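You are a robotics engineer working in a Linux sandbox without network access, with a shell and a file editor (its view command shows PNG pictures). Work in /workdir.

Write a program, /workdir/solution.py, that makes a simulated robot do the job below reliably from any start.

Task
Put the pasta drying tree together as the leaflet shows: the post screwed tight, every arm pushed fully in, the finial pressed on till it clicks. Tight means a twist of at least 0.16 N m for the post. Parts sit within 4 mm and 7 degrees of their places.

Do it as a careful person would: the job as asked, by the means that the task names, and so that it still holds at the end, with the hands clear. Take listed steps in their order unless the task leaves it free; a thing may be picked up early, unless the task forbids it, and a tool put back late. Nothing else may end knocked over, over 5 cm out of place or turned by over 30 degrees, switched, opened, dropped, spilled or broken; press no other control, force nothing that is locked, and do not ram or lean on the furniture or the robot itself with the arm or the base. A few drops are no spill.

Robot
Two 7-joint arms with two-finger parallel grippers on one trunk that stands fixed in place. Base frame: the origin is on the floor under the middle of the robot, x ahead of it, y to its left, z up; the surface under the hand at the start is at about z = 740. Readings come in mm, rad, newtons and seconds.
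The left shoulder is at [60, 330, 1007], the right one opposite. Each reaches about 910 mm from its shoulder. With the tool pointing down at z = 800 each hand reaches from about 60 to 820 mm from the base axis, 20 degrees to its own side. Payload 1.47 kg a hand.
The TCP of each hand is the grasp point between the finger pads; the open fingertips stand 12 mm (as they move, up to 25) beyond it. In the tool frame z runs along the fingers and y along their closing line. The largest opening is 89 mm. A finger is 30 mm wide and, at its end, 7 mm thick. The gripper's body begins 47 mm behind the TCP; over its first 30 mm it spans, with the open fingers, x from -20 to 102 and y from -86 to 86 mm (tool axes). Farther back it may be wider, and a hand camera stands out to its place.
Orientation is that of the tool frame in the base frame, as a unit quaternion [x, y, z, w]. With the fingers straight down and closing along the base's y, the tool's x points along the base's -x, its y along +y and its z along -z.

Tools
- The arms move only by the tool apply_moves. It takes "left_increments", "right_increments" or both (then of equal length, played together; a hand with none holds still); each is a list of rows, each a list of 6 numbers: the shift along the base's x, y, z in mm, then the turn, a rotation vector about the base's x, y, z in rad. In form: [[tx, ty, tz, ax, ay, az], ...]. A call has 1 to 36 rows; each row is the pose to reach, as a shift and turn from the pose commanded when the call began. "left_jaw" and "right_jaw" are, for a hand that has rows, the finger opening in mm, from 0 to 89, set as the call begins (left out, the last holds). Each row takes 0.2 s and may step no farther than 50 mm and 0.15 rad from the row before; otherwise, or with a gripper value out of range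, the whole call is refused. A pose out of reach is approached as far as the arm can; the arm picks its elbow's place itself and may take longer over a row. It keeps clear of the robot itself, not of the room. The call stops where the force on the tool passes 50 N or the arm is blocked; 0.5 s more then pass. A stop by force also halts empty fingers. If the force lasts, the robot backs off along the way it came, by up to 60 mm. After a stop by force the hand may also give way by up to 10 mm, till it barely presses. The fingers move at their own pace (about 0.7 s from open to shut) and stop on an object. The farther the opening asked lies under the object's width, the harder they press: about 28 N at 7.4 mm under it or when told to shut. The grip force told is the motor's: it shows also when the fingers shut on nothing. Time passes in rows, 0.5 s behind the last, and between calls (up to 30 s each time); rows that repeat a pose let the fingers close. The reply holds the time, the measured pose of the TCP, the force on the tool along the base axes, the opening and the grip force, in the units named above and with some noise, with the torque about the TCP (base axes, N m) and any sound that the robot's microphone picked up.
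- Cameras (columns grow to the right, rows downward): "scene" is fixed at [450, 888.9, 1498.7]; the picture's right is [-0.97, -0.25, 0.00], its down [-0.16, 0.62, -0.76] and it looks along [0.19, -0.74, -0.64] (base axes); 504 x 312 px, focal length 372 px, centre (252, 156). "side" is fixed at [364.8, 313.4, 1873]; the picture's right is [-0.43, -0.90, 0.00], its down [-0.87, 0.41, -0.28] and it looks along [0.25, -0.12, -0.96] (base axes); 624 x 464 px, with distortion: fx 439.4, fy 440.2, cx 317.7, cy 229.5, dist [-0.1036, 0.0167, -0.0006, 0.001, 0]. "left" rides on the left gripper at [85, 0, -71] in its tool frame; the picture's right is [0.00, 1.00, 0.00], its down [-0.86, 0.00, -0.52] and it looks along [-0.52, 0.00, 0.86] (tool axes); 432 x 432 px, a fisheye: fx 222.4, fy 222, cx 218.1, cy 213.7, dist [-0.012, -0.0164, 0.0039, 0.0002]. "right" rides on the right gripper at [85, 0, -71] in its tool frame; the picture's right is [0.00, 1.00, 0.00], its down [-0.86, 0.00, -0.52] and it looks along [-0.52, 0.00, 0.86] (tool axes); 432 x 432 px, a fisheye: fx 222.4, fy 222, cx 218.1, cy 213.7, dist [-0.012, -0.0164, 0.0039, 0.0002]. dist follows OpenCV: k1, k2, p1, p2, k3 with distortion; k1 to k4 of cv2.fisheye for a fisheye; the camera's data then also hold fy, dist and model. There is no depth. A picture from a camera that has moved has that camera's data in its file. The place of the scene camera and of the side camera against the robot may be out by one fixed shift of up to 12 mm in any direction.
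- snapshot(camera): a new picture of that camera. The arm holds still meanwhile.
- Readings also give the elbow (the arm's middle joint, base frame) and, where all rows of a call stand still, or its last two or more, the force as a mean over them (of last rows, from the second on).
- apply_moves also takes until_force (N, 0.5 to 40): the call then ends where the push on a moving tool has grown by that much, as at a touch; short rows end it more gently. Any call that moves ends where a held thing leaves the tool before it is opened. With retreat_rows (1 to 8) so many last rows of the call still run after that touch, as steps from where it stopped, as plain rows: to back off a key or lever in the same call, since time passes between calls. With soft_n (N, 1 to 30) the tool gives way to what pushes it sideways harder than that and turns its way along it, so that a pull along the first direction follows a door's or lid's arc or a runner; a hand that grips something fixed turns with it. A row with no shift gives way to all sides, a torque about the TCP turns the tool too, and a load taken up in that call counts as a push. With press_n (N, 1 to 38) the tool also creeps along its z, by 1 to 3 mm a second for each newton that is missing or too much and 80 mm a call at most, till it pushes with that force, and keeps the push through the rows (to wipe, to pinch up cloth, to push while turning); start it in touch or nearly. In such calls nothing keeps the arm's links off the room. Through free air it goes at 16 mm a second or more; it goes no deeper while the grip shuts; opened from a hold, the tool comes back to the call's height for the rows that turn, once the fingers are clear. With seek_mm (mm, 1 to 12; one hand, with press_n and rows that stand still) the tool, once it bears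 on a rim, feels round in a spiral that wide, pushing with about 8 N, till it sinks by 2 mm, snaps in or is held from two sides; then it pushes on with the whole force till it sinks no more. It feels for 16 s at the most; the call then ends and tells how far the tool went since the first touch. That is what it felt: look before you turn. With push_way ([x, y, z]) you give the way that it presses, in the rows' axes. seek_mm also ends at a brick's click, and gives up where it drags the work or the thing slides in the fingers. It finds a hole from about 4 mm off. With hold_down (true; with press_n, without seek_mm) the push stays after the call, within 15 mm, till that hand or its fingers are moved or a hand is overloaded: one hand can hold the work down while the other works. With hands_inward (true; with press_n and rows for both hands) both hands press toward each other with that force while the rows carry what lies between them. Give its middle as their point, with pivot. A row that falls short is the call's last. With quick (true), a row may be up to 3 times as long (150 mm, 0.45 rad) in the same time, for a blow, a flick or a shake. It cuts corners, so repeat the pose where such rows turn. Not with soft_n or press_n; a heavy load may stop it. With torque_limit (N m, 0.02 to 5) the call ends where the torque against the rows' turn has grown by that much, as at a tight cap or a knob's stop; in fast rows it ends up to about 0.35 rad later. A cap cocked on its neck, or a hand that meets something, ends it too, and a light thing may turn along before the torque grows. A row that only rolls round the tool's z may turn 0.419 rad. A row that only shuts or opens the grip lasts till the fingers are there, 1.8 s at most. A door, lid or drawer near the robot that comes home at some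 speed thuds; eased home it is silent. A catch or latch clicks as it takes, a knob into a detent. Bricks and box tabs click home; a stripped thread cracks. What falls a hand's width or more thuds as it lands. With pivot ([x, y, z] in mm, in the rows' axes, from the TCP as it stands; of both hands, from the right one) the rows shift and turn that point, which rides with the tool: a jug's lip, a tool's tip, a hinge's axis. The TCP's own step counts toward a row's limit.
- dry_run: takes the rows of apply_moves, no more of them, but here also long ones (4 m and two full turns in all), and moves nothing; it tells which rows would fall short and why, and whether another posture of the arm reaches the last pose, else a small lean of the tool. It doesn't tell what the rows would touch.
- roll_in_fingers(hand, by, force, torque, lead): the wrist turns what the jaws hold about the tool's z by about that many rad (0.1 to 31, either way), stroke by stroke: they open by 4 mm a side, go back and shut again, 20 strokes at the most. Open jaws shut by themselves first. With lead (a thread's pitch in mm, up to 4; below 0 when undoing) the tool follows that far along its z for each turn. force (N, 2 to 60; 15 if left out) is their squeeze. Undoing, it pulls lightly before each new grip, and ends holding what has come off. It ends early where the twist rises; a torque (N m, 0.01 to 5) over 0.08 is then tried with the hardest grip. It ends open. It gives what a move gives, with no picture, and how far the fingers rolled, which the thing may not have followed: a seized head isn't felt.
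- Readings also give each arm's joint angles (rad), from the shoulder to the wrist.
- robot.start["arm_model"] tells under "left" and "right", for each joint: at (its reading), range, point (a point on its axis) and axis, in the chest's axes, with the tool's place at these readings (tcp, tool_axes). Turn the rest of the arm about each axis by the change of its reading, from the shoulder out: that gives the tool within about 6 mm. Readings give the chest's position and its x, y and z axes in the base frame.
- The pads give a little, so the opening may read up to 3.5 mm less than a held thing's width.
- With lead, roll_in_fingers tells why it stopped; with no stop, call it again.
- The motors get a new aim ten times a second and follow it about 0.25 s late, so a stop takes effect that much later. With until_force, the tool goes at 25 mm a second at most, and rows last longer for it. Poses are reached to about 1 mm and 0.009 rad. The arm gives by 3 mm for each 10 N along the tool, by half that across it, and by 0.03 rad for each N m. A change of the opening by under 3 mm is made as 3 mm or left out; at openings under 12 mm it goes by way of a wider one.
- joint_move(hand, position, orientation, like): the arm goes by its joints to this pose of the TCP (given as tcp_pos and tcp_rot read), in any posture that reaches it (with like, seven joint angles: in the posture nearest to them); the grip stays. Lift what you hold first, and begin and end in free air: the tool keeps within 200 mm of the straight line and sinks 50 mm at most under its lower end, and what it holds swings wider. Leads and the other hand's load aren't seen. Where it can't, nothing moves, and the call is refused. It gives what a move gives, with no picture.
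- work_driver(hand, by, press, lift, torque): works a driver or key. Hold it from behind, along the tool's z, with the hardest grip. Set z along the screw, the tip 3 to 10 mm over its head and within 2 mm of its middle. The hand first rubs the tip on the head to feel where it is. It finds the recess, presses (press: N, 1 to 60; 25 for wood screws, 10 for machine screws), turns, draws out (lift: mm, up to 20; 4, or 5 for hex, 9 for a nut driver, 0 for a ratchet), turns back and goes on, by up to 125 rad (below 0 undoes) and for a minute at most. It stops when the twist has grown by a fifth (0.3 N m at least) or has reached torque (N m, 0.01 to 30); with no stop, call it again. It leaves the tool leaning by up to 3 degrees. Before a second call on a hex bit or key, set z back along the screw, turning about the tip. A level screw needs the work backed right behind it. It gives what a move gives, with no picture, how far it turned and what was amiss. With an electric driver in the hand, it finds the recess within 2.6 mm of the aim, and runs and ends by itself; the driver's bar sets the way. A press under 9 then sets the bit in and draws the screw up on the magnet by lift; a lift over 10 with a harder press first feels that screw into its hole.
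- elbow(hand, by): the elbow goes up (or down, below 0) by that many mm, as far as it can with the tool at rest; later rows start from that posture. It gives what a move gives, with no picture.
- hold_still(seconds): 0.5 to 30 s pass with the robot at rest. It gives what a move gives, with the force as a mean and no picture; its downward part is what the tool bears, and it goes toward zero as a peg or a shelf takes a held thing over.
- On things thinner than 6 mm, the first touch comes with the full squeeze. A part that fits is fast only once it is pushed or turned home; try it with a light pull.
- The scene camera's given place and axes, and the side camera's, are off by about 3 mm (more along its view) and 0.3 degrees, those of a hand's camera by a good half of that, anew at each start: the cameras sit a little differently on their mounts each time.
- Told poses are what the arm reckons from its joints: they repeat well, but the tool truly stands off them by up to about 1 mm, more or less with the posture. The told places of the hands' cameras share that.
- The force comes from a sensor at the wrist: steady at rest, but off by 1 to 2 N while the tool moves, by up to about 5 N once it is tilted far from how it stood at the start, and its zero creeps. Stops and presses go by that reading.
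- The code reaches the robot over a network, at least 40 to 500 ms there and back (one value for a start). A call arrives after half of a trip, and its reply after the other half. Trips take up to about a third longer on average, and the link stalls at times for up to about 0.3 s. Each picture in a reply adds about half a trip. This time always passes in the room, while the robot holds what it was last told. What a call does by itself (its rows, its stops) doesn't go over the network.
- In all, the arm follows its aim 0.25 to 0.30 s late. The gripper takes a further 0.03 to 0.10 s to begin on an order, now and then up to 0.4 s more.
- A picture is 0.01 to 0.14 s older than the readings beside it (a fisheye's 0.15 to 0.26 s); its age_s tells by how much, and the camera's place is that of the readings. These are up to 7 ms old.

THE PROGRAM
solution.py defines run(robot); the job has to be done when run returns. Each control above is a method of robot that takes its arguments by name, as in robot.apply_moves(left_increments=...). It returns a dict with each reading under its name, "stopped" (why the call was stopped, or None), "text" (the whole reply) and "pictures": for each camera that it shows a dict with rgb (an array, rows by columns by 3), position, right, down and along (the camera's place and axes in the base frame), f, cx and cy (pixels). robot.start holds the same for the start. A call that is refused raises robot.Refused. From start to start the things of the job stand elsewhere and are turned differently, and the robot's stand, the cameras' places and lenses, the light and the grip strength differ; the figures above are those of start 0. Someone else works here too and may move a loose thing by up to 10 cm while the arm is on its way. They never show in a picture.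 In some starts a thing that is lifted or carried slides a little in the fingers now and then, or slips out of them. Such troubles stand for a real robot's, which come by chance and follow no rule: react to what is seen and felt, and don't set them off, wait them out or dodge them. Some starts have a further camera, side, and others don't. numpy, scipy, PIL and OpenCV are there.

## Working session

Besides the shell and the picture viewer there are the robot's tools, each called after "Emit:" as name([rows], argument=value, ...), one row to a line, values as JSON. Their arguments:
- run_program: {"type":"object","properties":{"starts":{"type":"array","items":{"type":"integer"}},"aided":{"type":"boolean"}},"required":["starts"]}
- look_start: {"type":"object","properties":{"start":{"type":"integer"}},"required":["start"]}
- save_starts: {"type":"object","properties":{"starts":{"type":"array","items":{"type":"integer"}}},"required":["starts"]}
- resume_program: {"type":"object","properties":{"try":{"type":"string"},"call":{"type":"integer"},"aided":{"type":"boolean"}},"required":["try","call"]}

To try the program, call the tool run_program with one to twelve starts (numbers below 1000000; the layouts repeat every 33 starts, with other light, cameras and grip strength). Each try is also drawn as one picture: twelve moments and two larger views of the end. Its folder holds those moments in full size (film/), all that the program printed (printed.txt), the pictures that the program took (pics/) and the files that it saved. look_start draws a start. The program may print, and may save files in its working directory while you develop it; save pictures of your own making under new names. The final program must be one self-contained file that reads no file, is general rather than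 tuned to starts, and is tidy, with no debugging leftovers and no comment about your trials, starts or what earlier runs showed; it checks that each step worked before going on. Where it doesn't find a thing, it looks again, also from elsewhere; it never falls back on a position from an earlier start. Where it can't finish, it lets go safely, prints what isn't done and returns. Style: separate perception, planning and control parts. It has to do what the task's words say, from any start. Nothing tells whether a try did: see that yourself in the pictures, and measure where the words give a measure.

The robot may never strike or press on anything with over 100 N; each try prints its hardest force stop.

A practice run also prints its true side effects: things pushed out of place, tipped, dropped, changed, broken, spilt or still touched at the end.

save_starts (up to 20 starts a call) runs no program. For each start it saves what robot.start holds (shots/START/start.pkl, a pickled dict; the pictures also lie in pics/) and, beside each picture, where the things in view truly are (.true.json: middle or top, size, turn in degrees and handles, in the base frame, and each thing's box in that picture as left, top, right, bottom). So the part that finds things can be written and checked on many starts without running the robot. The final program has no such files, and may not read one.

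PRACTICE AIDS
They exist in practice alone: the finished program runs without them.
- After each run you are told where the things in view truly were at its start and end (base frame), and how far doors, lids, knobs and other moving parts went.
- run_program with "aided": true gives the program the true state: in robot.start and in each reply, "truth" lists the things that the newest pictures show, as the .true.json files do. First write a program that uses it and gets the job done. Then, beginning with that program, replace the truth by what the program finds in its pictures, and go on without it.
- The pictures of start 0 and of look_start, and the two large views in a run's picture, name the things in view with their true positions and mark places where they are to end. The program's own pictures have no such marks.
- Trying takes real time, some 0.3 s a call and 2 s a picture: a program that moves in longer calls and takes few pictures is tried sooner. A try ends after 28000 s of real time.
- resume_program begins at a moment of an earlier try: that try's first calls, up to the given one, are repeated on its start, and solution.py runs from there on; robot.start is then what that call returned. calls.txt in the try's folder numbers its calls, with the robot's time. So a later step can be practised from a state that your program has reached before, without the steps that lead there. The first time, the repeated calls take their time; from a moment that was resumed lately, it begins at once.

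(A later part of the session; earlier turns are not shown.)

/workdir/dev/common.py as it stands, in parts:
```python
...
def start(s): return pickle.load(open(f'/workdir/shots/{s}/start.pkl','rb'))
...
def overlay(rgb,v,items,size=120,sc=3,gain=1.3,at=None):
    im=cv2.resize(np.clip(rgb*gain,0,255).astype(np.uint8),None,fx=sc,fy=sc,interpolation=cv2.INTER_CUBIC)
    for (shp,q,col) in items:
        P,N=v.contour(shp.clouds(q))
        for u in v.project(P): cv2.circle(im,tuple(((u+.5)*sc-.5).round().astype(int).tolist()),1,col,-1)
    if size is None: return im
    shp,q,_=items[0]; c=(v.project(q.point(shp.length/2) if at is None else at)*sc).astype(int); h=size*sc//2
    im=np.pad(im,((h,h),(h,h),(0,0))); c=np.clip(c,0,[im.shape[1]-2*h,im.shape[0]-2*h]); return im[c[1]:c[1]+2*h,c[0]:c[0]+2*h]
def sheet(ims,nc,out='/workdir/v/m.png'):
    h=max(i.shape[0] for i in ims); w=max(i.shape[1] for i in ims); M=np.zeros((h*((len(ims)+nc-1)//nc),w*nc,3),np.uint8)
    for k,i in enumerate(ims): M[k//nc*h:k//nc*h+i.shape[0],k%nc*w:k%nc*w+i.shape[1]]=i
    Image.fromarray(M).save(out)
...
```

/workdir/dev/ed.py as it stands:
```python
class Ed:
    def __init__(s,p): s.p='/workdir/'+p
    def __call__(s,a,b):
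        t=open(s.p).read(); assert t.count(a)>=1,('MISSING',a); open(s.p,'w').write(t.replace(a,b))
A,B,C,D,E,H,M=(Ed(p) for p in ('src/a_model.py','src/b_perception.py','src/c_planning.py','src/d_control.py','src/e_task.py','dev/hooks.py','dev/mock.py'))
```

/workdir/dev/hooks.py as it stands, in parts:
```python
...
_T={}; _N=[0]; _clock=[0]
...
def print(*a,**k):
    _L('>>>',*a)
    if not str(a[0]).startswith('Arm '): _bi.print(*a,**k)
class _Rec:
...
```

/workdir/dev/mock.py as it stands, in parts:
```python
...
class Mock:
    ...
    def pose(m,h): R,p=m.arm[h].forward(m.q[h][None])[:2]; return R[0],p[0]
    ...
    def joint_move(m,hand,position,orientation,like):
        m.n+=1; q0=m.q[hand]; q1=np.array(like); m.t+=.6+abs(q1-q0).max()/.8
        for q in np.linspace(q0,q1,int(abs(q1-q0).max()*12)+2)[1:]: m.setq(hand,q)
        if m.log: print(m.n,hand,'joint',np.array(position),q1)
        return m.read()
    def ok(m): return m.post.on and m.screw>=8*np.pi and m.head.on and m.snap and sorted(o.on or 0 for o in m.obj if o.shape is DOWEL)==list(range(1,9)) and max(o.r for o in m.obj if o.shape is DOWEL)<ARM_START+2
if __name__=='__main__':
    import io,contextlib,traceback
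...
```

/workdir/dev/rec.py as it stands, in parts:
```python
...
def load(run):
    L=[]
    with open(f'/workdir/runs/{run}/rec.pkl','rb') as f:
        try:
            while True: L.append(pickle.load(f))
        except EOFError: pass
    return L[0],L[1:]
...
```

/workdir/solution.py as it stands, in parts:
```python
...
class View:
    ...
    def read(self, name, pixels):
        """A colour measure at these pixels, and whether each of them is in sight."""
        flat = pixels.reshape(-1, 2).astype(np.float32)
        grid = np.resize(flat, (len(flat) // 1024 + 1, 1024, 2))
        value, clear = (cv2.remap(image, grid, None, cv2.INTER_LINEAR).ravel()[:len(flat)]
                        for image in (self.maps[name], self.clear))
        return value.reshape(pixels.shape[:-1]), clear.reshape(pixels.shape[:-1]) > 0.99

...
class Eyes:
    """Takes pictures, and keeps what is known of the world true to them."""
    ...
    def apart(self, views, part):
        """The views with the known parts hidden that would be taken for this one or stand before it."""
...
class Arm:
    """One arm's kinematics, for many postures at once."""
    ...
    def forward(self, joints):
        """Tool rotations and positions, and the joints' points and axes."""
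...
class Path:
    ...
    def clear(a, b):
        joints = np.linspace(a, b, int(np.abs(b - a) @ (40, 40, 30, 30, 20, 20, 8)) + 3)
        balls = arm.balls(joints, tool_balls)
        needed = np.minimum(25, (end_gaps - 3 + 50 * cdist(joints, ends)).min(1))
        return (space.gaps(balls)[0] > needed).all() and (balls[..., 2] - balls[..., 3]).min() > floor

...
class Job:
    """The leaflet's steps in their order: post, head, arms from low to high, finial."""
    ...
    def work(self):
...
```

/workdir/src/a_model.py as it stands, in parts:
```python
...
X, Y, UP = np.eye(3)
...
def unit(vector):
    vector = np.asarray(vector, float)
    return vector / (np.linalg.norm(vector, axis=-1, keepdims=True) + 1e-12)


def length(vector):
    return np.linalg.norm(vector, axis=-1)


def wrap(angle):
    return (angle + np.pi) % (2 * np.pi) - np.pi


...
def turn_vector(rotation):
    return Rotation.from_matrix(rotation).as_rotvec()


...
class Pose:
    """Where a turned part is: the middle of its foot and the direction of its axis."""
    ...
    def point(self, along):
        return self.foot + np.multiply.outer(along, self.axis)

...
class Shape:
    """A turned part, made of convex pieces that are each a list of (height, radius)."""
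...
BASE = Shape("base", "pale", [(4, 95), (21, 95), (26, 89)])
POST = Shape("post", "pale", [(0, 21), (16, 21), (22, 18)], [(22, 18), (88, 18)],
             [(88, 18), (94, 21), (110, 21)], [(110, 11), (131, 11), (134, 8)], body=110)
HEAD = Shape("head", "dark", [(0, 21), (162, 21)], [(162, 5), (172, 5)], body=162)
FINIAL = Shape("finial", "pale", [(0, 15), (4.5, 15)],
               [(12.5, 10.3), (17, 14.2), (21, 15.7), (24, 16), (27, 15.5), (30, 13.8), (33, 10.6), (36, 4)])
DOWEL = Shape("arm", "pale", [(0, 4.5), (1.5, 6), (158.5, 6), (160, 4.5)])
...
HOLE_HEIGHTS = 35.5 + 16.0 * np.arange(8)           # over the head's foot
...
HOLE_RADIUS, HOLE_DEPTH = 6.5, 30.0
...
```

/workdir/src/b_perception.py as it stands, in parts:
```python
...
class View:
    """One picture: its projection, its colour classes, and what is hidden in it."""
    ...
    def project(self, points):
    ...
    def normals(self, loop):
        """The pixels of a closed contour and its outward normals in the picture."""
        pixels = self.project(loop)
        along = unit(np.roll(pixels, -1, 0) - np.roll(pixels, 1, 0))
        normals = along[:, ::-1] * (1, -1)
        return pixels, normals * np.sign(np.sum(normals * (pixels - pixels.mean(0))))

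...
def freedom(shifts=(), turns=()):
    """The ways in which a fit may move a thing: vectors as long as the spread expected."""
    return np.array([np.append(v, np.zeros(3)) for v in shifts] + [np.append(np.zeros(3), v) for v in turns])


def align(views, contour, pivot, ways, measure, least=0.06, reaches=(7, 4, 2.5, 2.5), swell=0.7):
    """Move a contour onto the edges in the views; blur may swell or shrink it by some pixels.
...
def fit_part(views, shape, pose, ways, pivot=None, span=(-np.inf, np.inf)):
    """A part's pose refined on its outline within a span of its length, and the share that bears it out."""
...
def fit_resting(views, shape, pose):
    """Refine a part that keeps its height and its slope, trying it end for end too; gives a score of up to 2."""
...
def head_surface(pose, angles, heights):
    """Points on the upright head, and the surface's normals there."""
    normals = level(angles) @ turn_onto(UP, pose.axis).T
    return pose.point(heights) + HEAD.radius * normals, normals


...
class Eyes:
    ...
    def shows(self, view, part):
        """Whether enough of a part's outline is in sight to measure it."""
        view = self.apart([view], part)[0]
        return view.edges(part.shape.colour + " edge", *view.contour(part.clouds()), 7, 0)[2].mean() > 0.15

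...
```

```bash
cd /workdir && grep -n "" runs/020_start3/log.txt | sed -n 85,175p | grep -v "snap" | cut -c1-170
```

```text
86:[42 79]     fit post share 0.99 moved [-0.   1.6  0. ] turn 0.1 at [692.9 399.9 761. ] ERR [1.5 0.1 0. ]
87:[42 79]     fit post share 0.85 moved [0.6 2.9 0. ] turn 0.2 at [659.9 296.5 761. ] ERR [ 9.2 24.4  0. ]
88:[42 79]     fit post share 0.37 moved [0.3 2.  0. ] turn 0.0 at [652.2 272.8 761. ] ERR [1.8 0.5 0. ]
89:[43 82]   L 8 [667.3 321.8 823.1] F [-0.3 -0.1 -0.3] Tz -0.02 w 62.0  
91:[44 82]     fit post share 1.00 moved [-0.1  0.2  0. ] turn 0.0 at [692.8 400.1 761. ] ERR [1.4 0.3 0. ]
92:[44 82]     fit post share 0.85 moved [0.  0.3 0. ] turn 0.0 at [659.4 295.4 761. ] ERR [ 8.8 23.2  0. ]
93:[44 82]     fit post share 0.42 moved [2.  6.4 0. ] turn 0.0 at [654.  278.7 761. ] ERR [3.5 6.6 0. ]
94:[45 84]   L 2 [667.3 321.5 823.4] F [-0.3 -0.4 -0.2] Tz -0.02 w 62.0  
95:[46 88]   L 16 [673.6 342.  773.8] F [-0.2 -0.5  0.1] Tz 0.0 w 62.0 until_=4  
96:[47 90]   L 1 [673.7 341.9 773.9] F [-0.4 -0.6  0.4] Tz -0.01 w 35.2  
97:[48 91]   L 2 [673.7 342.  791.6] F [-0.4 -0.2 -1.2] Tz -0.04 w 35.2  
98:[49 94]   L 9 [651.2 269.3 952.7] F [-0.6 -0.4 -1. ] Tz -0.06 w 35.2  
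99:[50 96]   L J [604.5 242.6 989.6] F [-0.3 -0.5 -0.9] Tz -0.01 w 35.2   Jerr 0.01
100:[51 97]   L J [544.  153.6 949.1] F [-0.1 -0.1 -0.8] Tz -0.01 w 35.2   Jerr 0.0
101:[52 99]   L J [510.9  56.6 986.3] F [-0.6 -0.3 -0.9] Tz 0.02 w 35.2   Jerr 0.01
103:[53 99]     fit base share 1.00 moved [0.1 1.8 0. ] turn 0.0 at [501.9  49.5 740. ] ERR [ 1.9 -0.5  0. ]
104:[54 101]   L 2 [511.4  58.8 986.9] F [-0.2  0.  -1. ] Tz 0.01 w 35.2  
105:[55 103]   L 7 [511.1  58.4 867.6] F [-0.2 -0.1 -0.4] Tz 0.01 w 35.2  
107:[56 103]     fit post share 0.94 moved [-0.5 -2.2 -0.8] turn 1.1 at [501.4  47.1 805.5] ERR [ 0.2 -0.9 -1.5]
108:[56 103]     fit base share 0.67 moved [-0.  -0.1  0. ] turn 0.0 at [501.9  49.4 740. ] ERR [ 1.9 -0.6  0. ]
109:[56 103]     find base 753 | 1.45 [501.9  49.4] ERR [ 1.9 -0.6  0. ]
110:[57 105]   L 2 [510.6  60.2 868. ] F [ 0.2 -0.1 -1. ] Tz -0.03 w 35.2  
111:[58 109]   L 26 [510.4  59.1 837.9] F [-0.8 -0.2 -0.3] Tz 0.01 w 35.2 until_=4 STOP stopped in row 16 (left hand): the force on the tool changed by as muc 
112:[58 109]     short 4.6 post
113:[59 127]   L 5 [507.7  69.2 826.1] F [-7.3 -1.6  7.3] Tz -0.03 w 35.2 press_=8 seek_m=6  
114:[59 127] >>> Setback: the post has gone down beside its pin.
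115:[59 127] == take_stock
116:[60 130]   L 9 [513.5  61.6 983.5] F [-0.5 -0.3 -1.1] Tz 0.02 w 35.2  
119:[63 132]   L J [570.3 213.1 970.1] F [-0.3 -0.1 -1.3] Tz -0.01 w 35.2   Jerr 0.03
120:[64 134]   L J [660.9 304.8 939.3] F [-0.5 -0.5 -0.7] Tz -0.05 w 35.2   Jerr 0.01
121:[65 137]   L 8 [660.6 305.1 802.4] F [-0.2 -0.4 -0.7] Tz -0.01 w 35.2  
122:[66 141]   L 18 [660.9 304.7 773.7] F [-0.4  0.1  0.3] Tz -0.05 w 35.2 until_=3 STOP stopped in row 15 (left hand): the force on the tool changed by as muc 
123:[67 142]   L 1 [660.9 304.8 773.7] F [-0.5  0.1 -0.1] Tz -0.04 w 53.7  
124:[68 144]   L 3 [656.3 292.  804.9] F [-0.7 -0.2  0.1] Tz -0.07 w 53.7  
125:[69 145]   L 3 [653.8 283.2 825.8] F [-0.7  0.  -0.2] Tz -0.08 w 53.7  
126:[69 145] == stand_post
127:[69 145] site [501.9  49.4 740. ] -> [501.9  49.4 740. ] [] True
128:[69 145] GRASP left post [660. 300. 761.] tilt 32 drop 15 sense -1 cost 0.9
129:[70 147]   L J [645.8 256.3 953.6] F [-0.4 -0.7  0. ] Tz -0.04 w 53.7   Jerr 0.01
130:[71 148]   L 1 [645.7 256.  953.3] F [-0.6 -0.3 -0.2] Tz -0.03 w 61.6  
132:[72 148]     fit post share 1.00 moved [-1.  -6.2  0. ] turn 0.0 at [680.1 357.4 761. ] ERR [ 1.  -0.2  0. ]
133:[72 148]     fit post share 0.79 moved [-0.9 -6.2  0. ] turn 0.1 at [645.6 252.9 761. ] ERR [ 8.6 22.6  0. ]
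134:[72 148]     fit post share 0.42 moved [ 0.4 -2.7  0. ] turn 0.2 at [639.3 233.7 761. ] ERR [2.2 3.3 0. ]
135:[73 151]   L 7 [655.7 284.9 824.9] F [-0.5 -0.1 -0.1] Tz -0.04 w 61.6  
137:[74 151]     fit post share 1.00 moved [-0.4 -0.1  0. ] turn 0.1 at [679.8 357.3 761. ] ERR [ 0.8 -0.3  0. ]
138:[74 151]     fit post share 0.82 moved [0.1 0.3 0. ] turn 0.2 at [645.5 253.4 761. ] ERR [ 8.5 23.   0. ]
139:[74 151]     fit post share 0.42 moved [2.6 7.4 0. ] turn 0.3 at [640.4 237.6 761. ] ERR [3.3 7.3 0. ]
140:[75 153]   L 2 [655.5 284.6 825. ] F [-0.5  0.1  0.2] Tz -0.04 w 61.6  
141:[76 156]   L 15 [660.3 297.9 774.7] F [-0.4 -0.2  0.1] Tz -0.02 w 61.6 until_=4  
142:[77 158]   L 1 [660.3 297.8 774.9] F [-0.1 -0.1  0. ] Tz -0.01 w 35.2  
143:[78 160]   L 2 [660.6 297.9 791.9] F [-0.5 -0.2 -0.9] Tz -0.04 w 35.2  
144:[79 162]   L 9 [645.2 255.5 953.6] F [-0.1 -0.3 -1. ] Tz 0.0 w 35.2  
145:[80 164]   L J [555.7 174.9 976.9] F [-0.4 -0.6 -0.7] Tz -0.04 w 35.2   Jerr 0.01
146:[81 166]   L J [511.9  58.9 987.5] F [-0.2 -0.1 -1.2] Tz 0.01 w 35.2   Jerr 0.0
148:[82 166]     fit base share 0.81 moved [ 3.3 12.6  0. ] turn 0.0 at [505.2  62.  740. ] ERR [3.2 2.  0. ]
149:[82 166]     find base 753
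150:[83 168]   L 2 [515.1  71.6 987.9] F [-0.1  0.2 -0.7] Tz 0.04 w 35.2  
151:[84 170]   L 7 [514.8  71.7 868.8] F [-0.1  0.3 -0.6] Tz 0.05 w 35.2  
153:[85 170]     fit post share 0.94 moved [-0.4 -2.4 -0.8] turn 1.0 at [504.5  59.5 805.4] ERR [ 0.2 -0.4 -0.7]
154:[85 170]     fit base share 0.62 moved [-2.2 -3.   0. ] turn 0.0 at [503.  59. 740.] ERR [ 1. -1.  0.]
155:[85 170]     find base 753 | 1.01 [502.8  59.3] ERR [ 0.8 -0.7  0. ]
156:[85 170] >>> Setback: the base is not where it was.
157:[85 170] == take_stock
158:[86 173]   L 7 [514.9  72.  987.7] F [-0.2  0.2 -0.6] Tz 0.05 w 35.2  
161:[88 173]     find base 753 | 1.78 [503.3  61.4] ERR [1.3 1.4 0. ]
162:[88 173] == stand_post
163:[88 173] site [503.3  61.4 740. ] -> [503.3  61.4 740. ] [] True
164:[89 176]   L J [513.2  73.  988.5] F [-0.3 -0.1 -1. ] Tz 0.02 w 35.2   Jerr 0.01
166:[90 176]     fit base share 0.85 moved [ 1.4 -0.3  0. ] turn 0.0 at [504.7  61.2 740. ] ERR [2.7 1.2 0. ]
167:[90 176]     find base 753 | 1.78 [504.5  60.8] ERR [2.5 0.8 0. ]
168:[91 177]   L 2 [514.2  72.8 988. ] F [-0.1 -0.2 -0.7] Tz 0.0 w 35.2  
169:[92 180]   L 7 [514.5  72.7 869.8] F [ 0.1  0.  -0.5] Tz 0.0 w 35.2  
171:[93 180]     fit post share 0.98 moved [ 0.2  0.2 -0.2] turn 0.5 at [504.9  61.7 805.9] ERR [ 0.6 -0.8 -1.1]
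172:[93 180]     fit base share 0.62 moved [-1.6 -1.5  0. ] turn 0.0 at [503.1  59.7 740. ] ERR [ 1.1 -0.3  0. ]
173:[93 180]     find base 753 | 1.12 [503.1  59.7] ERR [ 1.1 -0.3  0. ]
174:[94 181]   L 2 [513.2  71.  869.5] F [ 0.   0.2 -0.6] Tz 0.02 w 35.2  
175:[95 186]   L 26 [513.   71.2 833.4] F [-0.5  0.1  0.7] Tz -0.02 w 35.2 until_=4 STOP stopped in row 21 (left hand): the force on the tool changed by as muc 
```

```bash
cd /workdir/dev && cat replay.py | head -60; ls ../runs/020_start7/pics | head -5; ls ../runs/020_start7/pics | wc -l
```

```text
# python3 replay.py RUN n1 n2 ... : replays with the run's own solution.py and draws the fits made after those calls
import sys,types,cv2,numpy as np
from common import overlay,sheet
run=sys.argv[1]; want=[int(a) for a in sys.argv[2:] if a.isdigit()]; opt=dict(a.split('=') for a in sys.argv[2:] if '=' in a)
src=open(f'/workdir/runs/{run}/solution.py').read().split('exec(compile(open("/workdir/dev/hooks.py")')[0]
M=types.ModuleType('M'); sys.modules['M']=M; exec(compile(src,'sol','exec'),M.__dict__); exec(compile(open('/workdir/dev/hooks.py').read(),'hooks','exec'),M.__dict__)
M._T['logfile']='/tmp/replay.log'; ims=[]; keep=[]
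def show(n,views,shape,pose,r):
    if n in want and (shape.name==opt.get('shape',shape.name)) and not M._quiet[0]:
        v=views[0]; rgb=M._T['pic']['rgb']*(0.45+0.55*v.clear[...,None]); keep.append((n,v,shape,pose,r))
        ims.append(overlay(rgb,v,[(shape,r[0],(0,255,0)),(shape,pose,(255,0,255))],int(opt.get('size',200)),int(opt.get('sc',2)),at=r[0].point(float(opt['at'])) if 'at' in opt else None))
M._T['show']=show
job=None
try:
    job=M.Job(M._Rec(None,run,max(want))); job.work()
except SystemExit as e: print(e)
if ims: sheet(ims,int(opt.get('nc',4)))
000_left.json
000_left.png
000_right.json
000_right.png
000_scene.json
138
```

```bash
cd /workdir/dev && cat > grab.py <<'E'
# python3 grab.py RUN... : replays and stores the inputs of hole fits and near finds
import sys,types,pickle,numpy as np
for run in sys.argv[1:]:
    src=open(f'/workdir/runs/{run}/solution.py').read().split('exec(compile(open("/workdir/dev/hooks.py")')[0]
    M=types.ModuleType('M'); sys.modules['M']=M; exec(compile(src,'sol','exec'),M.__dict__); exec(compile(open('/workdir/dev/hooks.py').read(),'hooks','exec'),M.__dict__)
    M._T['logfile']='/tmp/replay.log'; out=[]
    def vd(v): return dict(pic={k:x for k,x in M._T['pic'].items()},position=v.position,clear=v.clear.astype(np.uint8))
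    f=M.fit_hole
    def g(v,p,k,h):
        r=f(v,p,k,h); out.append(dict(kind='hole',n=M._N[0],view=vd(v),pose=(p.foot,p.axis),hole=k,heading=h,result=r,truth=M._T.get('all'))); return r
    M.fit_hole=g
    fr=M.Eyes.find_near
    def g2(s,view,part,radius):
        p=part.pose; v=s.apart([view],part)[0]; r=fr(s,view,part,radius)
        out.append(dict(kind='near',n=M._N[0],view=vd(v),shape=part.shape.name,pose=(p.foot,p.axis),result=r,after=(part.pose.foot,part.pose.axis),truth=M._T.get('all'))); return r
    M.Eyes.find_near=g2
    try: job=M.Job(M._Rec(None,run,None)); job.work()
    except SystemExit as e: print(e)
    pickle.dump(out,open(f'/workdir/exp/grab_{run}.pkl','wb')); print(run,len(out),M._N[0])
E
export OMP_NUM_THREADS=1; (python3 grab.py 020_start0 020_start15 020_start16 & python3 grab.py 020_start3 020_start7 020_start19; wait) 2>&1 | grep -v "Setback\|tight\|clicked"; cat common.py
```

```text
020_start3 52 528
020_start7 37 427
020_start19 34 394
020_start0 40 442
020_start15 51 526
020_start16 41 438
import os,sys,json,pickle,glob,time
import numpy as np
from PIL import Image
np.set_printoptions(precision=2,suppress=True,linewidth=200)
import types
S=types.ModuleType('S'); sys.modules['S']=S
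for f in sorted(glob.glob('/workdir/src/[a-e]_*.py')): exec(compile(open(f).read(),f,'exec'),S.__dict__)
globals().update({k:v for k,v in S.__dict__.items() if not k.startswith('__')})
def start(s): return pickle.load(open(f'/workdir/shots/{s}/start.pkl','rb'))
def things(s):
    T={}
    for f in sorted(glob.glob(f'/workdir/shots/{s}/pics/*.true.json')):
        for t in json.load(open(f))['things']: T[(t['name'],tuple(t['centre']))]=t
    return list(T.values())
def tool(d,h): return Rotation.from_quat(d[h+'_tcp_rot']).as_matrix(),np.array(d[h+'_tcp_pos'],float)
def pic(f):
    f=f.replace('.png',''); p=json.load(open(f+'.json')); p['rgb']=np.array(Image.open(f+'.png').convert('RGB')); return p
NAMES={'round tree base':BASE,'post':POST,'drilled head':HEAD,'ball finial':FINIAL,'dowel arm':DOWEL}
def tpose(t):
    sh=NAMES[t['name']]; c=np.array(t['centre'],float)
    if t['tilt']<10 and sh is not DOWEL: return Pose(at_height(c,t['foot_top_z'][0]),UP)
    a=level(np.radians(t['yaw'])); return Pose(c-a*sh.length/2,a)
def overlay(rgb,v,items,size=120,sc=3,gain=1.3,at=None):
    im=cv2.resize(np.clip(rgb*gain,0,255).astype(np.uint8),None,fx=sc,fy=sc,interpolation=cv2.INTER_CUBIC)
    for (shp,q,col) in items:
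        P,N=v.contour(shp.clouds(q))
        for u in v.project(P): cv2.circle(im,tuple(((u+.5)*sc-.5).round().astype(int).tolist()),1,col,-1)
    if size is None: return im
    shp,q,_=items[0]; c=(v.project(q.point(shp.length/2) if at is None else at)*sc).astype(int); h=size*sc//2
    im=np.pad(im,((h,h),(h,h),(0,0))); c=np.clip(c,0,[im.shape[1]-2*h,im.shape[0]-2*h]); return im[c[1]:c[1]+2*h,c[0]:c[0]+2*h]
def sheet(ims,nc,out='/workdir/v/m.png'):
    h=max(i.shape[0] for i in ims); w=max(i.shape[1] for i in ims); M=np.zeros((h*((len(ims)+nc-1)//nc),w*nc,3),np.uint8)
    for k,i in enumerate(ims): M[k//nc*h:k//nc*h+i.shape[0],k%nc*w:k%nc*w+i.shape[1]]=i
    Image.fromarray(M).save(out)
def handview(d,h,P=None):
    P=P or d['pictures'][h]; R,p=tool(d,h); e,sh=find_mount_error([(P,R,p,88.7)])
    v=View(P,R@e); v.hide_balls(place_balls(np.vstack([finger_balls(88.7),BODY_BALLS]),R,p)); return v
```

```bash
cd /workdir/dev && cat > holes.py <<'E'
from common import *
def view(d):
    v=View(d['view']['pic']); v.position=d['view']['position']; v.clear=d['view']['clear'].astype(np.float32); return v
def data(kind):
    for f in sorted(glob.glob('/workdir/exp/grab_*.pkl')):
        for d in pickle.load(open(f,'rb')):
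            if d['kind']==kind: d['run']=f.split('grab_')[1][:-4]; yield d
def draw(d,v,heading,rise):
    pose=Pose(*d['pose']); sc=5
    rgb=d['view']['pic']['rgb']*(0.6+0.4*v.clear[...,None]); im=cv2.resize(np.clip(rgb*1.8,0,255).astype(np.uint8),None,fx=sc,fy=sc,interpolation=cv2.INTER_CUBIC)
    a=np.linspace(0,2*np.pi,32,endpoint=False)
    m,_=head_surface(pose,heading+np.arcsin(HOLE_RADIUS*np.cos(a)/HEAD.radius),HOLE_HEIGHTS[d['hole']]+HOLE_RADIUS*np.sin(a)+rise)
    px=v.project(m)
    for u in px: cv2.circle(im,tuple(((u+.5)*sc-.5).round().astype(int).tolist()),1,(0,255,0),-1)
    c=(px.mean(0)*sc).astype(int); h=125; im=im[c[1]-h:c[1]+h,c[0]-h:c[0]+h].copy()
    cv2.putText(im,f"{d['run'][4:]} n{d['n']} k{d['hole']} {d['result'][2]:.2f}",(3,14),0,0.45,(255,255,0),1); return im
if __name__=='__main__':
    D=sorted(data('hole'),key=lambda d:d['result'][2])
    sheet([draw(d,view(d),*d['result'][:2]) for d in D[:12]+D[-3:]],5)
E
python3 holes.py
```

```text
(no output)
```

View /workdir/v/m.png

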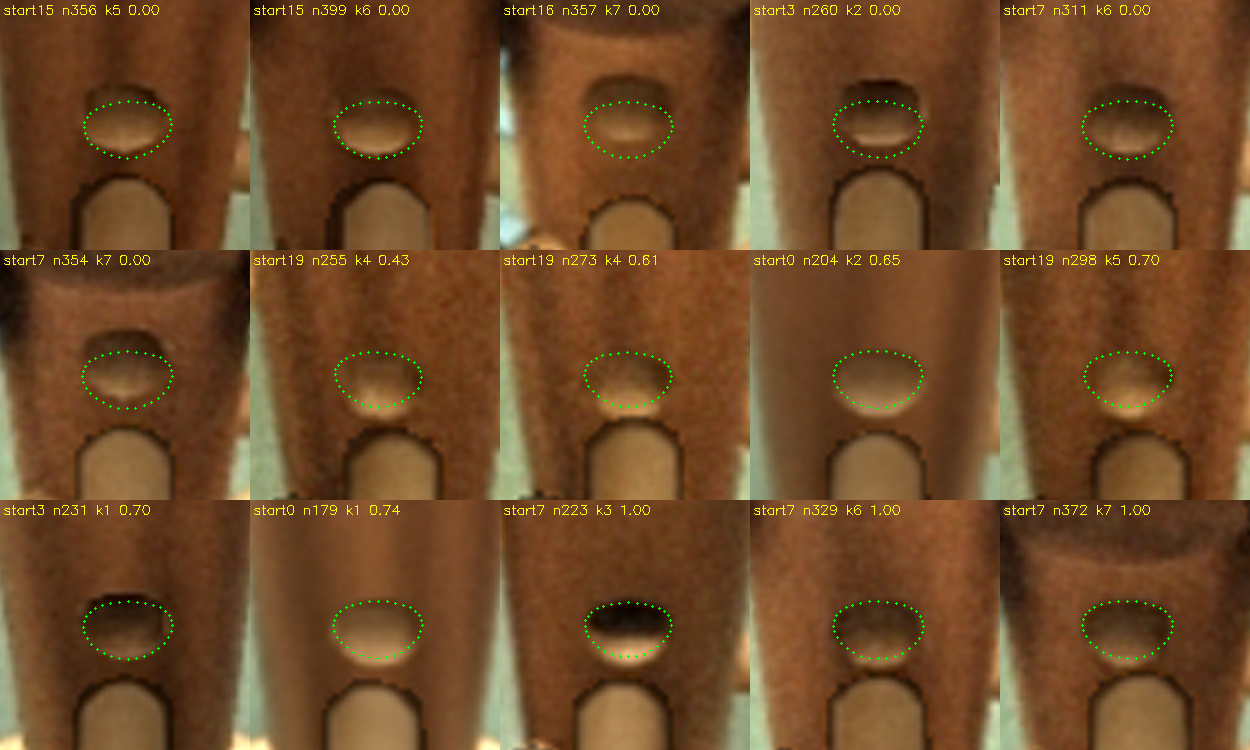

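```bash
cd /workdir/dev && cat > t_hole.py <<'E'
from holes import *
def fit2(view, pose, hole, heading, least=0.08, starts=(0,4,-3)):
    around = np.linspace(0, 2 * np.pi, 48, endpoint=False)
    upper, pivot, fits = np.sin(around) > 0.1, pose.point(HOLE_HEIGHTS[hole]), []
    for rise in starts:
        mouth, _ = head_surface(pose, heading + np.arcsin(HOLE_RADIUS * np.cos(around) / HEAD.radius),
                            HOLE_HEIGHTS[hole] + rise + HOLE_RADIUS * np.sin(around))
        def contour(view, rotation, shift):
            loop = mouth @ rotation.T + shift
            return loop[upper], view.normals(loop)[1][upper]
        rotation, shift, share = align([view], contour, pivot, freedom([2 * UP], [0.15 * pose.axis]), "shade", least, swell=0.3)
        fits.append((heading + turn_vector(rotation) @ pose.axis, rise+(rotation @ pivot + shift - pivot)[2], share))
    return max(fits,key=lambda f:f[2])
D=list(data('hole')); V=[view(d) for d in D]
for least in(0.08,0.06,0.04):
    R=[fit2(v,Pose(*d['pose']),d['hole'],d['heading'],least) for d,v in zip(D,V)]
    E=[]
    for d,r in zip(D,R):
        yaw=[t['yaw'] for t in d['truth'] if 'head' in t['name']][0]
        E.append(np.degrees(wrap(r[0]-np.radians(yaw+180+135*d['hole']))))
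    E=np.array(E); sh=np.array([r[2] for r in R])
    # false alarms: same test where there is no hole
    F=[fit2(v,Pose(*d['pose']),d['hole'],d['heading']+s,least)[2] for d,v in zip(D,V) for s in(0.7,-0.7)]
    print(least,'share',np.sort(sh)[:8],'err',E.mean().round(2),E.std().round(2),np.abs(E).max().round(1),'rise',np.percentile([r[1] for r in R],[0,10,50,90,100]),'false>0.5',np.mean(np.array(F)>0.5))
    if least==0.06:
        o=np.argsort(sh); o2=np.argsort([-r[1] for r in R])
        for d,r in zip(D,R): d['result']=r
        sheet([draw(D[i],V[i],*R[i][:2]) for i in list(o[:5])+list(o2[:10])],5)
E
python3 t_hole.py
```

```text
0.08 share [0.65 0.7  0.74 0.74 0.78 0.78 0.78 0.83] err -0.01 0.8 2.6 rise [-2.22 -0.35  0.81  4.15  5.47] false>0.5 0.18548387096774194
0.06 share [0.65 0.74 0.74 0.78 0.78 0.78 0.87 0.91] err 0.02 0.79 2.7 rise [-2.22 -0.5   0.81  4.01  5.47] false>0.5 0.3548387096774194
0.04 share [0.78 0.78 0.83 0.83 0.83 0.83 0.87 0.91] err -0.01 0.83 2.7 rise [-2.22 -0.5   0.81  4.06  5.47] false>0.5 0.5161290322580645
```

```bash
cd /workdir/dev && python3 - <<'E'
from ed import *
B('''    """A hole's heading and rise against its expected height, from the upper edge of its mouth."""
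    around = np.linspace(0, 2 * np.pi, 48, endpoint=False)
    mouth, _ = head_surface(pose, heading + np.arcsin(HOLE_RADIUS * np.cos(around) / HEAD.radius),
                            HOLE_HEIGHTS[hole] + HOLE_RADIUS * np.sin(around))
    upper = np.sin(around) > 0.1

    def contour(view, rotation, shift):
        loop = mouth @ rotation.T + shift
        return loop[upper], view.normals(loop)[1][upper]

    pivot = pose.point(HOLE_HEIGHTS[hole])
    rotation, shift, share = align([view], contour, pivot, freedom([1.5 * UP], [0.15 * pose.axis]), "shade", 0.08)
    rise = (rotation @ pivot + shift - pivot)[2]
    return heading + turn_vector(rotation) @ pose.axis, rise, share
''','''    """A hole's heading, how much higher it looks than it should, and the share of its upper edge that shows."""
    around = np.linspace(0, 2 * np.pi, 48, endpoint=False)
    mouth, _ = head_surface(pose, heading + np.arcsin(HOLE_RADIUS * np.cos(around) / HEAD.radius),
                            HOLE_HEIGHTS[hole] + HOLE_RADIUS * np.sin(around))
    upper, pivot = np.sin(around) > 0.1, pose.point(HOLE_HEIGHTS[hole])

    def fit(rise):
        def contour(view, rotation, shift):
            loop = mouth @ rotation.T + shift + rise * UP
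            return loop[upper], view.normals(loop)[1][upper]

        rotation, shift, share = align([view], contour, pivot, freedom([2 * UP], [0.15 * pose.axis]),
                                       "shade", 0.08, swell=0.3)
        return heading + turn_vector(rotation) @ pose.axis, rise + (rotation @ pivot + shift - pivot)[2], share

    return max(map(fit, (0, 4, -3)), key=lambda found: found[2])
''')
E
cat > t_near.py <<'E'
from holes import *
SH={s.name:s for s in(BASE,POST,HEAD,FINIAL,DOWEL)}
rows=[]
for d in data('near'):
    v=view(d); sh=SH[d['shape']]; p=Pose(*d['pose']); sc,share,q=fit_resting([v],sh,p)
    rows.append((share,sc,d,v,sh,q))
rows.sort(key=lambda r:r[0]); ims=[]
for share,sc,d,v,sh,q in rows[:24]: print(d['run'],d['n'],sh.name,'%.2f %.2f'%(share,sc),d['result'],q.foot-d['pose'][0])
for share,sc,d,v,sh,q in rows[:8]:
    im=overlay(d['view']['pic']['rgb']*(0.5+0.5*v.clear[...,None]),v,[(sh,q,(0,255,0))],None,1).copy(); cv2.putText(im,f"{d['run'][4:]} n{d['n']} {share:.2f}",(3,14),0,0.5,(255,255,0),1); ims.append(im[30:400,30:400])
sheet(ims,4)
E
python3 t_near.py
```

```text
020_start0 256 arm 0.00 0.00 True [0. 0. 0.]
020_start0 402 base 0.00 0.15 True [6.94 0.57 0.  ]
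020_start0 442 base 0.00 0.16 True [0.71 0.34 0.  ]
020_start15 36 post 0.00 0.00 True [0. 0. 0.]
020_start15 273 arm 0.00 0.00 True [0. 0. 0.]
020_start15 482 base 0.00 0.06 True [ 4.13 -3.42  0.  ]
020_start15 526 base 0.00 0.07 True [ 3.24 -3.28  0.  ]
020_start16 397 base 0.00 0.10 True [-0.63 -0.24  0.  ]
020_start16 438 base 0.00 0.16 True [ 4.92 -7.87  0.  ]
020_start19 364 base 0.00 0.09 True [2.89 8.06 0.  ]
020_start19 394 base 0.00 0.12 True [-2.98 -5.88  0.  ]
020_start3 320 arm 0.00 0.00 True [-2.   -0.51  0.  ]
020_start3 482 base 0.00 0.24 True [-6.73  1.63  0.  ]
020_start3 511 base 0.00 0.07 True [-1.27 -1.25  0.  ]
020_start7 387 base 0.00 0.24 True [  6.9  -12.91   0.  ]
020_start7 427 base 0.00 0.10 True [ 0.53 -0.49  0.  ]
020_start3 39 post 0.37 0.63 True [ -39.63 -134.06    0.  ]
020_start3 85 base 0.62 0.99 False [-2.17 -2.97  0.  ]
020_start3 93 base 0.62 1.14 True [-1.57 -1.51  0.  ]
020_start15 71 post 0.66 0.67 True [-105.19   25.65    0.  ]
020_start3 56 base 0.67 1.45 True [-0.03 -0.11  0.  ]
020_start0 48 base 0.69 1.46 True [ 0.14 -0.08  0.  ]
020_start16 50 base 0.70 1.00 True [-2.18 -0.38  0.  ]
020_start15 87 base 0.73 1.02 True [-1.63 -2.26  0.  ]
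```

```bash
cd /workdir/dev && sed -i 's/for share,sc,d,v,sh,q in rows\[:8\]:/for share,sc,d,v,sh,q in [r for r in rows if r[0]>0.5 and r[4] is BASE][:8]:/; s/rows\[:24\]/rows[24:30]/' t_near.py && python3 t_near.py
```

```text
020_start7 32 base 0.79 1.22 True [-1.13 -2.44  0.  ]
020_start3 82 base 0.81 1.44 True [ 3.35 12.64  0.  ]
020_start3 90 base 0.85 1.78 True [ 1.39 -0.27  0.  ]
020_start19 93 head 0.85 1.49 True [-0.12 -0.44  0.  ]
020_start15 84 base 0.87 1.56 True [-1.31  0.16  0.  ]
020_start19 32 base 0.88 0.88 True [0.4  4.54 0.  ]
```

View /workdir/v/m.png

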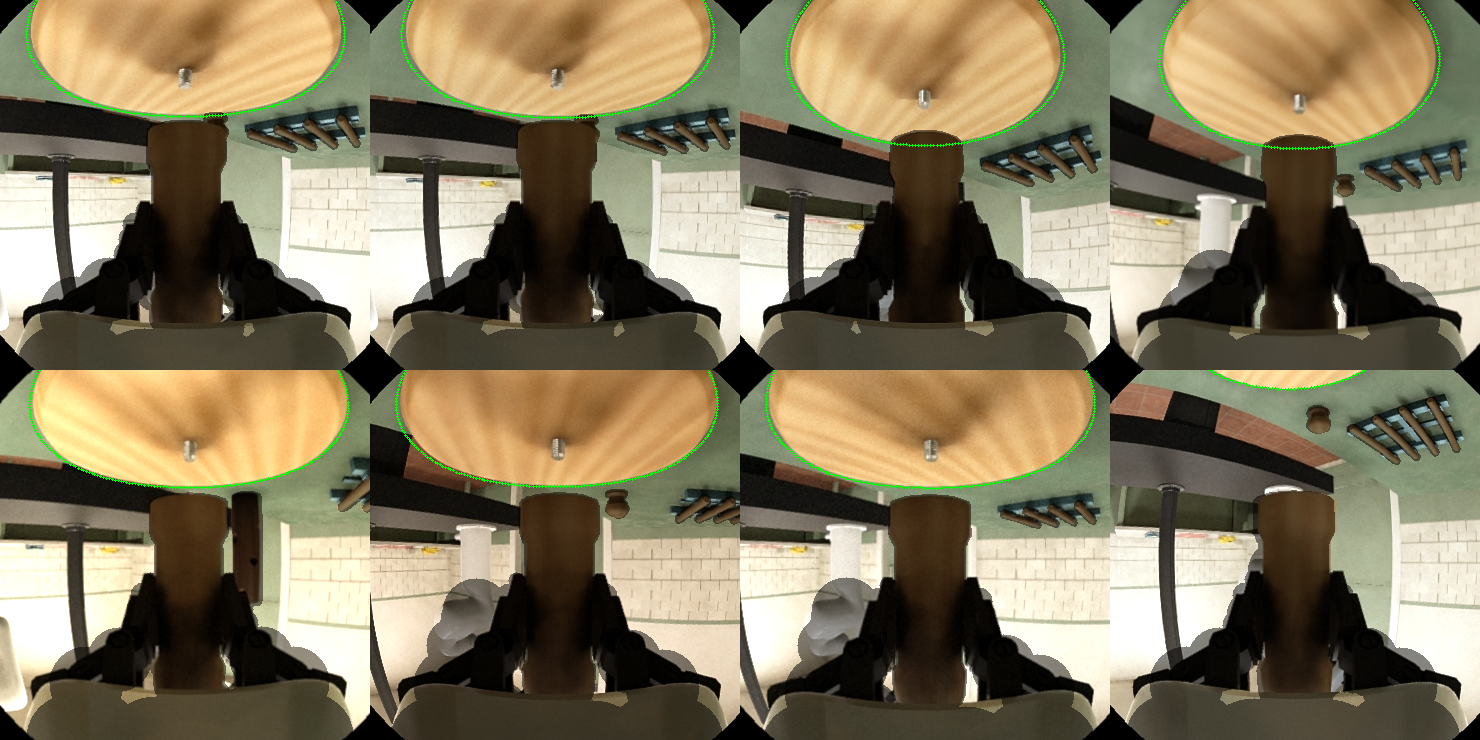

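```bash
cd /workdir/dev && cat > t_near2.py <<'E'
from holes import *
for d in data('near'):
    if d['shape']!='base': continue
    v=view(d); p=Pose(*d['pose']); 
    a,sa=fit_part([v],BASE,p,freedom([10*X,10*Y]))
    if sa<0.3 or v.position[2]>900: continue
    b,sb=fit_part([v],BASE,p,freedom([10*X,10*Y,1.0*UP]))
    t=np.array([t['centre'] for t in d['truth'] if 'base' in t['name']][0])-(0,0,19)
    print(d['run'],d['n'],round(v.position[2]),'%.2f %.2f'%(sa,sb),a.foot-t,b.foot-t)
E
python3 t_near2.py
```

```text
020_start0 48 856 0.69 0.76 [0.66 1.39 0.  ] [ 0.18  0.63 -1.52]
020_start15 87 835 0.73 0.76 [-1.36 -2.29  0.  ] [-1.35 -2.58 -1.  ]
020_start16 50 835 0.70 0.77 [-2.81 -0.27  0.  ] [-2.61 -1.   -1.1 ]
020_start3 56 858 0.67 0.75 [ 1.86 -0.63  0.  ] [ 1.11 -1.22 -1.68]
020_start3 85 835 0.62 0.75 [ 1.03 -0.96  0.  ] [-0.03 -1.7  -2.02]
020_start3 93 838 0.62 0.74 [ 1.09 -0.34  0.  ] [ 0.32 -1.18 -1.91]
020_start7 32 833 0.79 0.83 [-1.17 -2.25  0.  ] [-1.44 -2.71 -1.41]
```

```bash
cd /workdir/dev && cat > t_near3.py <<'E'
from holes import *
D=[(d,view(d)) for d in data('near') if d['shape']=='base']
D=[(d,v) for d,v in D if fit_part([v],BASE,Pose(*d['pose']),freedom([10*X,10*Y]))[1]>0.3]
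for prof in ([(4, 95), (21, 95), (26, 89)],[(4, 95), (21, 95), (26, 87)],[(4, 95), (21, 95), (26, 85)],[(4, 95), (19, 95), (26, 87)],[(4, 95), (20, 95),(24,92), (26, 85)],[(4, 95), (18, 95), (26, 85)],[(4, 95), (20, 95), (26, 83)],[(4, 95), (20, 95), (24, 89),(26,60)],[(4, 95), (20, 94), (25, 88)]):
    sh=Shape('base','pale',prof); R=[]
    for d,v in D:
        a,sa=fit_part([v],sh,Pose(*d['pose']),freedom([10*X,10*Y]))
        t=np.array([t['centre'] for t in d['truth'] if 'base' in t['name']][0])-(0,0,19)
        R.append((v.position[2],sa,length((a.foot-t)[:2]),(a.foot-t)@unit((v.position-t)*(1,1,0))))
    R=np.array(R); lo=R[:,0]<900
    print(prof,'low',R[lo,1:].mean(0),R[lo,1].min().round(2),'high',R[~lo,1:].mean(0))
E
python3 t_near3.py
```

```text
[(4, 95), (21, 95), (26, 89)] low [ 0.69  2.01 -0.61] 0.62 high [0.99 1.6  1.19]
[(4, 95), (21, 95), (26, 87)] low [ 0.67  1.87 -0.94] 0.62 high [0.99 1.6  1.19]
[(4, 95), (21, 95), (26, 85)] low [ 0.62  2.07 -1.43] 0.55 high [0.99 1.6  1.19]
[(4, 95), (19, 95), (26, 87)] low [ 0.86  1.71 -0.75] 0.79 high [1.   1.41 0.66]
[(4, 95), (20, 95), (24, 92), (26, 85)] low [ 0.64  2.11 -0.93] 0.56 high [1.   1.5  1.02]
[(4, 95), (18, 95), (26, 85)] low [ 0.88  1.78 -1.1 ] 0.85 high [1.   1.36 0.42]
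[(4, 95), (20, 95), (26, 83)] low [ 0.66  2.26 -1.83] 0.59 high [0.99 1.49 0.91]
[(4, 95), (20, 95), (24, 89), (26, 60)] low [ 0.69  2.23 -1.69] 0.65 high [0.99 1.49 0.91]
[(4, 95), (20, 94), (25, 88)] low [ 0.81  1.57 -0.49] 0.75 high [1.   1.53 0.91]
```

```bash
cd /workdir/dev && sed -i 's/^for prof in .*/for prof in [[(4, R), (z, R), (26, r)] for R in (95,94.5) for z in (19,18,17,16) for r in (89,87)]:/' t_near3.py && python3 t_near3.py
```

```text
[(4, 95), (19, 95), (26, 89)] low [ 0.91  1.77 -0.33] 0.77 high [1.   1.38 0.77]
[(4, 95), (19, 95), (26, 87)] low [ 0.86  1.71 -0.75] 0.79 high [1.   1.41 0.66]
[(4, 95), (18, 95), (26, 89)] low [ 0.94  1.63 -0.06] 0.85 high [1.   1.34 0.65]
[(4, 95), (18, 95), (26, 87)] low [ 0.98  1.63 -0.6 ] 0.88 high [1.   1.34 0.43]
[(4, 95), (17, 95), (26, 89)] low [0.91 1.56 0.16] 0.82 high [1.   1.34 0.54]
[(4, 95), (17, 95), (26, 87)] low [ 0.98  1.52 -0.35] 0.87 high [1.   1.28 0.29]
[(4, 95), (16, 95), (26, 89)] low [0.88 1.52 0.38] 0.81 high [1.   1.38 0.46]
[(4, 95), (16, 95), (26, 87)] low [ 0.98  1.38 -0.06] 0.91 high [1.   1.26 0.18]
[(4, 94.5), (19, 94.5), (26, 89)] low [0.92 1.69 0.29] 0.8 high [1.   1.44 0.89]
[(4, 94.5), (19, 94.5), (26, 87)] low [ 0.91  1.61 -0.22] 0.85 high [1.   1.44 0.72]
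[(4, 94.5), (18, 94.5), (26, 89)] low [0.9  1.62 0.53] 0.82 high [1.   1.41 0.78]
[(4, 94.5), (18, 94.5), (26, 87)] low [ 0.98  1.54 -0.01] 0.89 high [1.   1.35 0.55]
[(4, 94.5), (17, 94.5), (26, 89)] low [0.87 1.61 0.74] 0.79 high [1.   1.43 0.7 ]
[(4, 94.5), (17, 94.5), (26, 87)] low [0.98 1.46 0.27] 0.9 high [1.   1.29 0.43]
[(4, 94.5), (16, 94.5), (26, 89)] low [0.84 1.66 0.93] 0.75 high [1.   1.47 0.64]
[(4, 94.5), (16, 94.5), (26, 87)] low [0.97 1.36 0.55] 0.9 high [1.   1.28 0.32]
```

```bash
cd /workdir/dev && python3 - <<'E'
from ed import *
A('[(4, 95), (21, 95), (26, 89)]','[(4, 95), (16.5, 95), (26, 87)]')
E
cd /workdir && cat src/[a-e]_*.py > solution.py && cat >> solution.py <<'E'

def run(robot):
    import pickle
    np.set_printoptions(precision=2,suppress=True,linewidth=200)
    st=pickle.load(open('/workdir/runs/020_start11/rec.pkl','rb'))
    arm=Arm(st,'left'); q0=np.array(robot.start['left_joint angles']); print(q0)
    def go(q,like=True):
        R,p=(v[0] for v in arm.forward(np.array(q)[None])[:2])
        try:
            r=robot.joint_move(hand='left',position=p.tolist(),orientation=Rotation.from_matrix(R).as_quat().tolist(),**({'like':list(map(float,q))} if like else {}))
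            print('OK ',np.array(q),p,like,r['clock'],np.array(r['left_joint angles']),r['left_gripper_width']); return True
        except robot.Refused as e: print('REF',np.array(q),p,like,e); return False
    g1=np.array([ 0.54,0.25,0.07,2.41,0.14,-0.71,-0.09]); g2=np.array([ 0.04,0.73,0.28,1.01,-0.1,1.11,-0.5 ])
    for g in (g2,g1):
        for f in (1,0.8,0.6,0.4,0.2):
            if go(q0+f*(g-q0)):
                if f<1: 
                    if not go(g):
                        for f2 in np.arange(f+0.1,1.01,0.1): go(q0+f2*(g-q0))
                if not go(q0): print('no way back'); return
                break
E
python3 -m py_compile solution.py
```

```text
(no output)
```

Emit:
resume_program(try="020_start11", call=42)

```text
start 11: the program ran to its end; ended at 77 s after 4 calls; force stops 0; side effects: pt post is still touched; picture: runs/021_start11/film.png
truly, at the start (base frame, mm): round tree base middle [703.0, -4.0, 759.0], turned -80.0 degrees; drilled head middle [542.0, -34.0, 826.0], turned 147.0 degrees; dowel arm middle [571.0, 363.0, 760.0], turned -101.0 degrees; dowel arm middle [576.0, -311.0, 760.0], turned -102.0 degrees; dowel arm middle [614.0, 354.0, 760.0], turned -101.0 degrees; dowel arm middle [619.0, -321.0, 760.0], turned -102.0 degrees; dowel arm middle [658.0, 346.0, 760.0], turned -101.0 degrees; dowel arm middle [662.0, -330.0, 760.0], turned -102.0 degrees; dowel arm middle [701.0, 337.0, 760.0], turned -101.0 degrees; dowel arm middle [705.0, -340.0, 760.0], turned -102.0 degrees; post middle [808.0, 184.0, 761.0], turned 178.0 degrees; ball finial middle [681.0, 145.0, 758.0], turned -128.0 degrees; dowel rest middle [641.0, -326.0, 750.0], turned -102.0 degrees; dowel rest middle [636.0,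 350.0, 750.0], turned -101.0 degrees
truly, at the end (base frame, mm): round tree base middle [582.0, -1.0, 759.0], turned -75.0 degrees; drilled head middle [579.0, 199.0, 826.0], turned 177.0 degrees; dowel arm middle [571.0, 363.0, 760.0], turned -101.0 degrees; dowel arm middle [576.0, -311.0, 760.0], turned -102.0 degrees; dowel arm middle [614.0, 354.0, 760.0], turned -101.0 degrees; dowel arm middle [619.0, -321.0, 760.0], turned -102.0 degrees; dowel arm middle [658.0, 346.0, 760.0], turned -101.0 degrees; dowel arm middle [662.0, -330.0, 760.0], turned -102.0 degrees; dowel arm middle [701.0, 337.0, 760.0], turned -101.0 degrees; dowel arm middle [705.0, -340.0, 760.0], turned -102.0 degrees; post middle [781.0, 159.0, 1001.0], turned 144.0 degrees; ball finial middle [681.0, 145.0, 758.0], turned -128.0 degrees; dowel rest middle [636.0, 350.0, 750.0], turned -101.0 degrees; leaflet middle [1053.0, 330.0, 873.0], turned -91.0 degrees
[-0.05  0.74  0.45  1.21 -0.53  0.93 -2.56]
REF [ 0.04  0.73  0.28  1.01 -0.1   1.11 -0.5 ] [ 770.74  167.59 1006.42] True it found no way there; nothing moved
OK  [ 0.02  0.73  0.31  1.05 -0.19  1.07 -0.91] [773.08 173.99 993.42] True 75.7 [ 0.04  0.73  0.28  1.05 -0.16  1.07 -0.92] 36.0
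OK  [ 0.04  0.73  0.28  1.01 -0.1   1.11 -0.5 ] [ 770.74  167.59 1006.42] True 77.0 [ 0.07  0.72  0.23  1.01 -0.07  1.11 -0.52] 36.0
REF [-0.05  0.74  0.45  1.21 -0.53  0.93 -2.56] [778.85 181.44 952.86] True it found no way there; nothing moved
no way back
```

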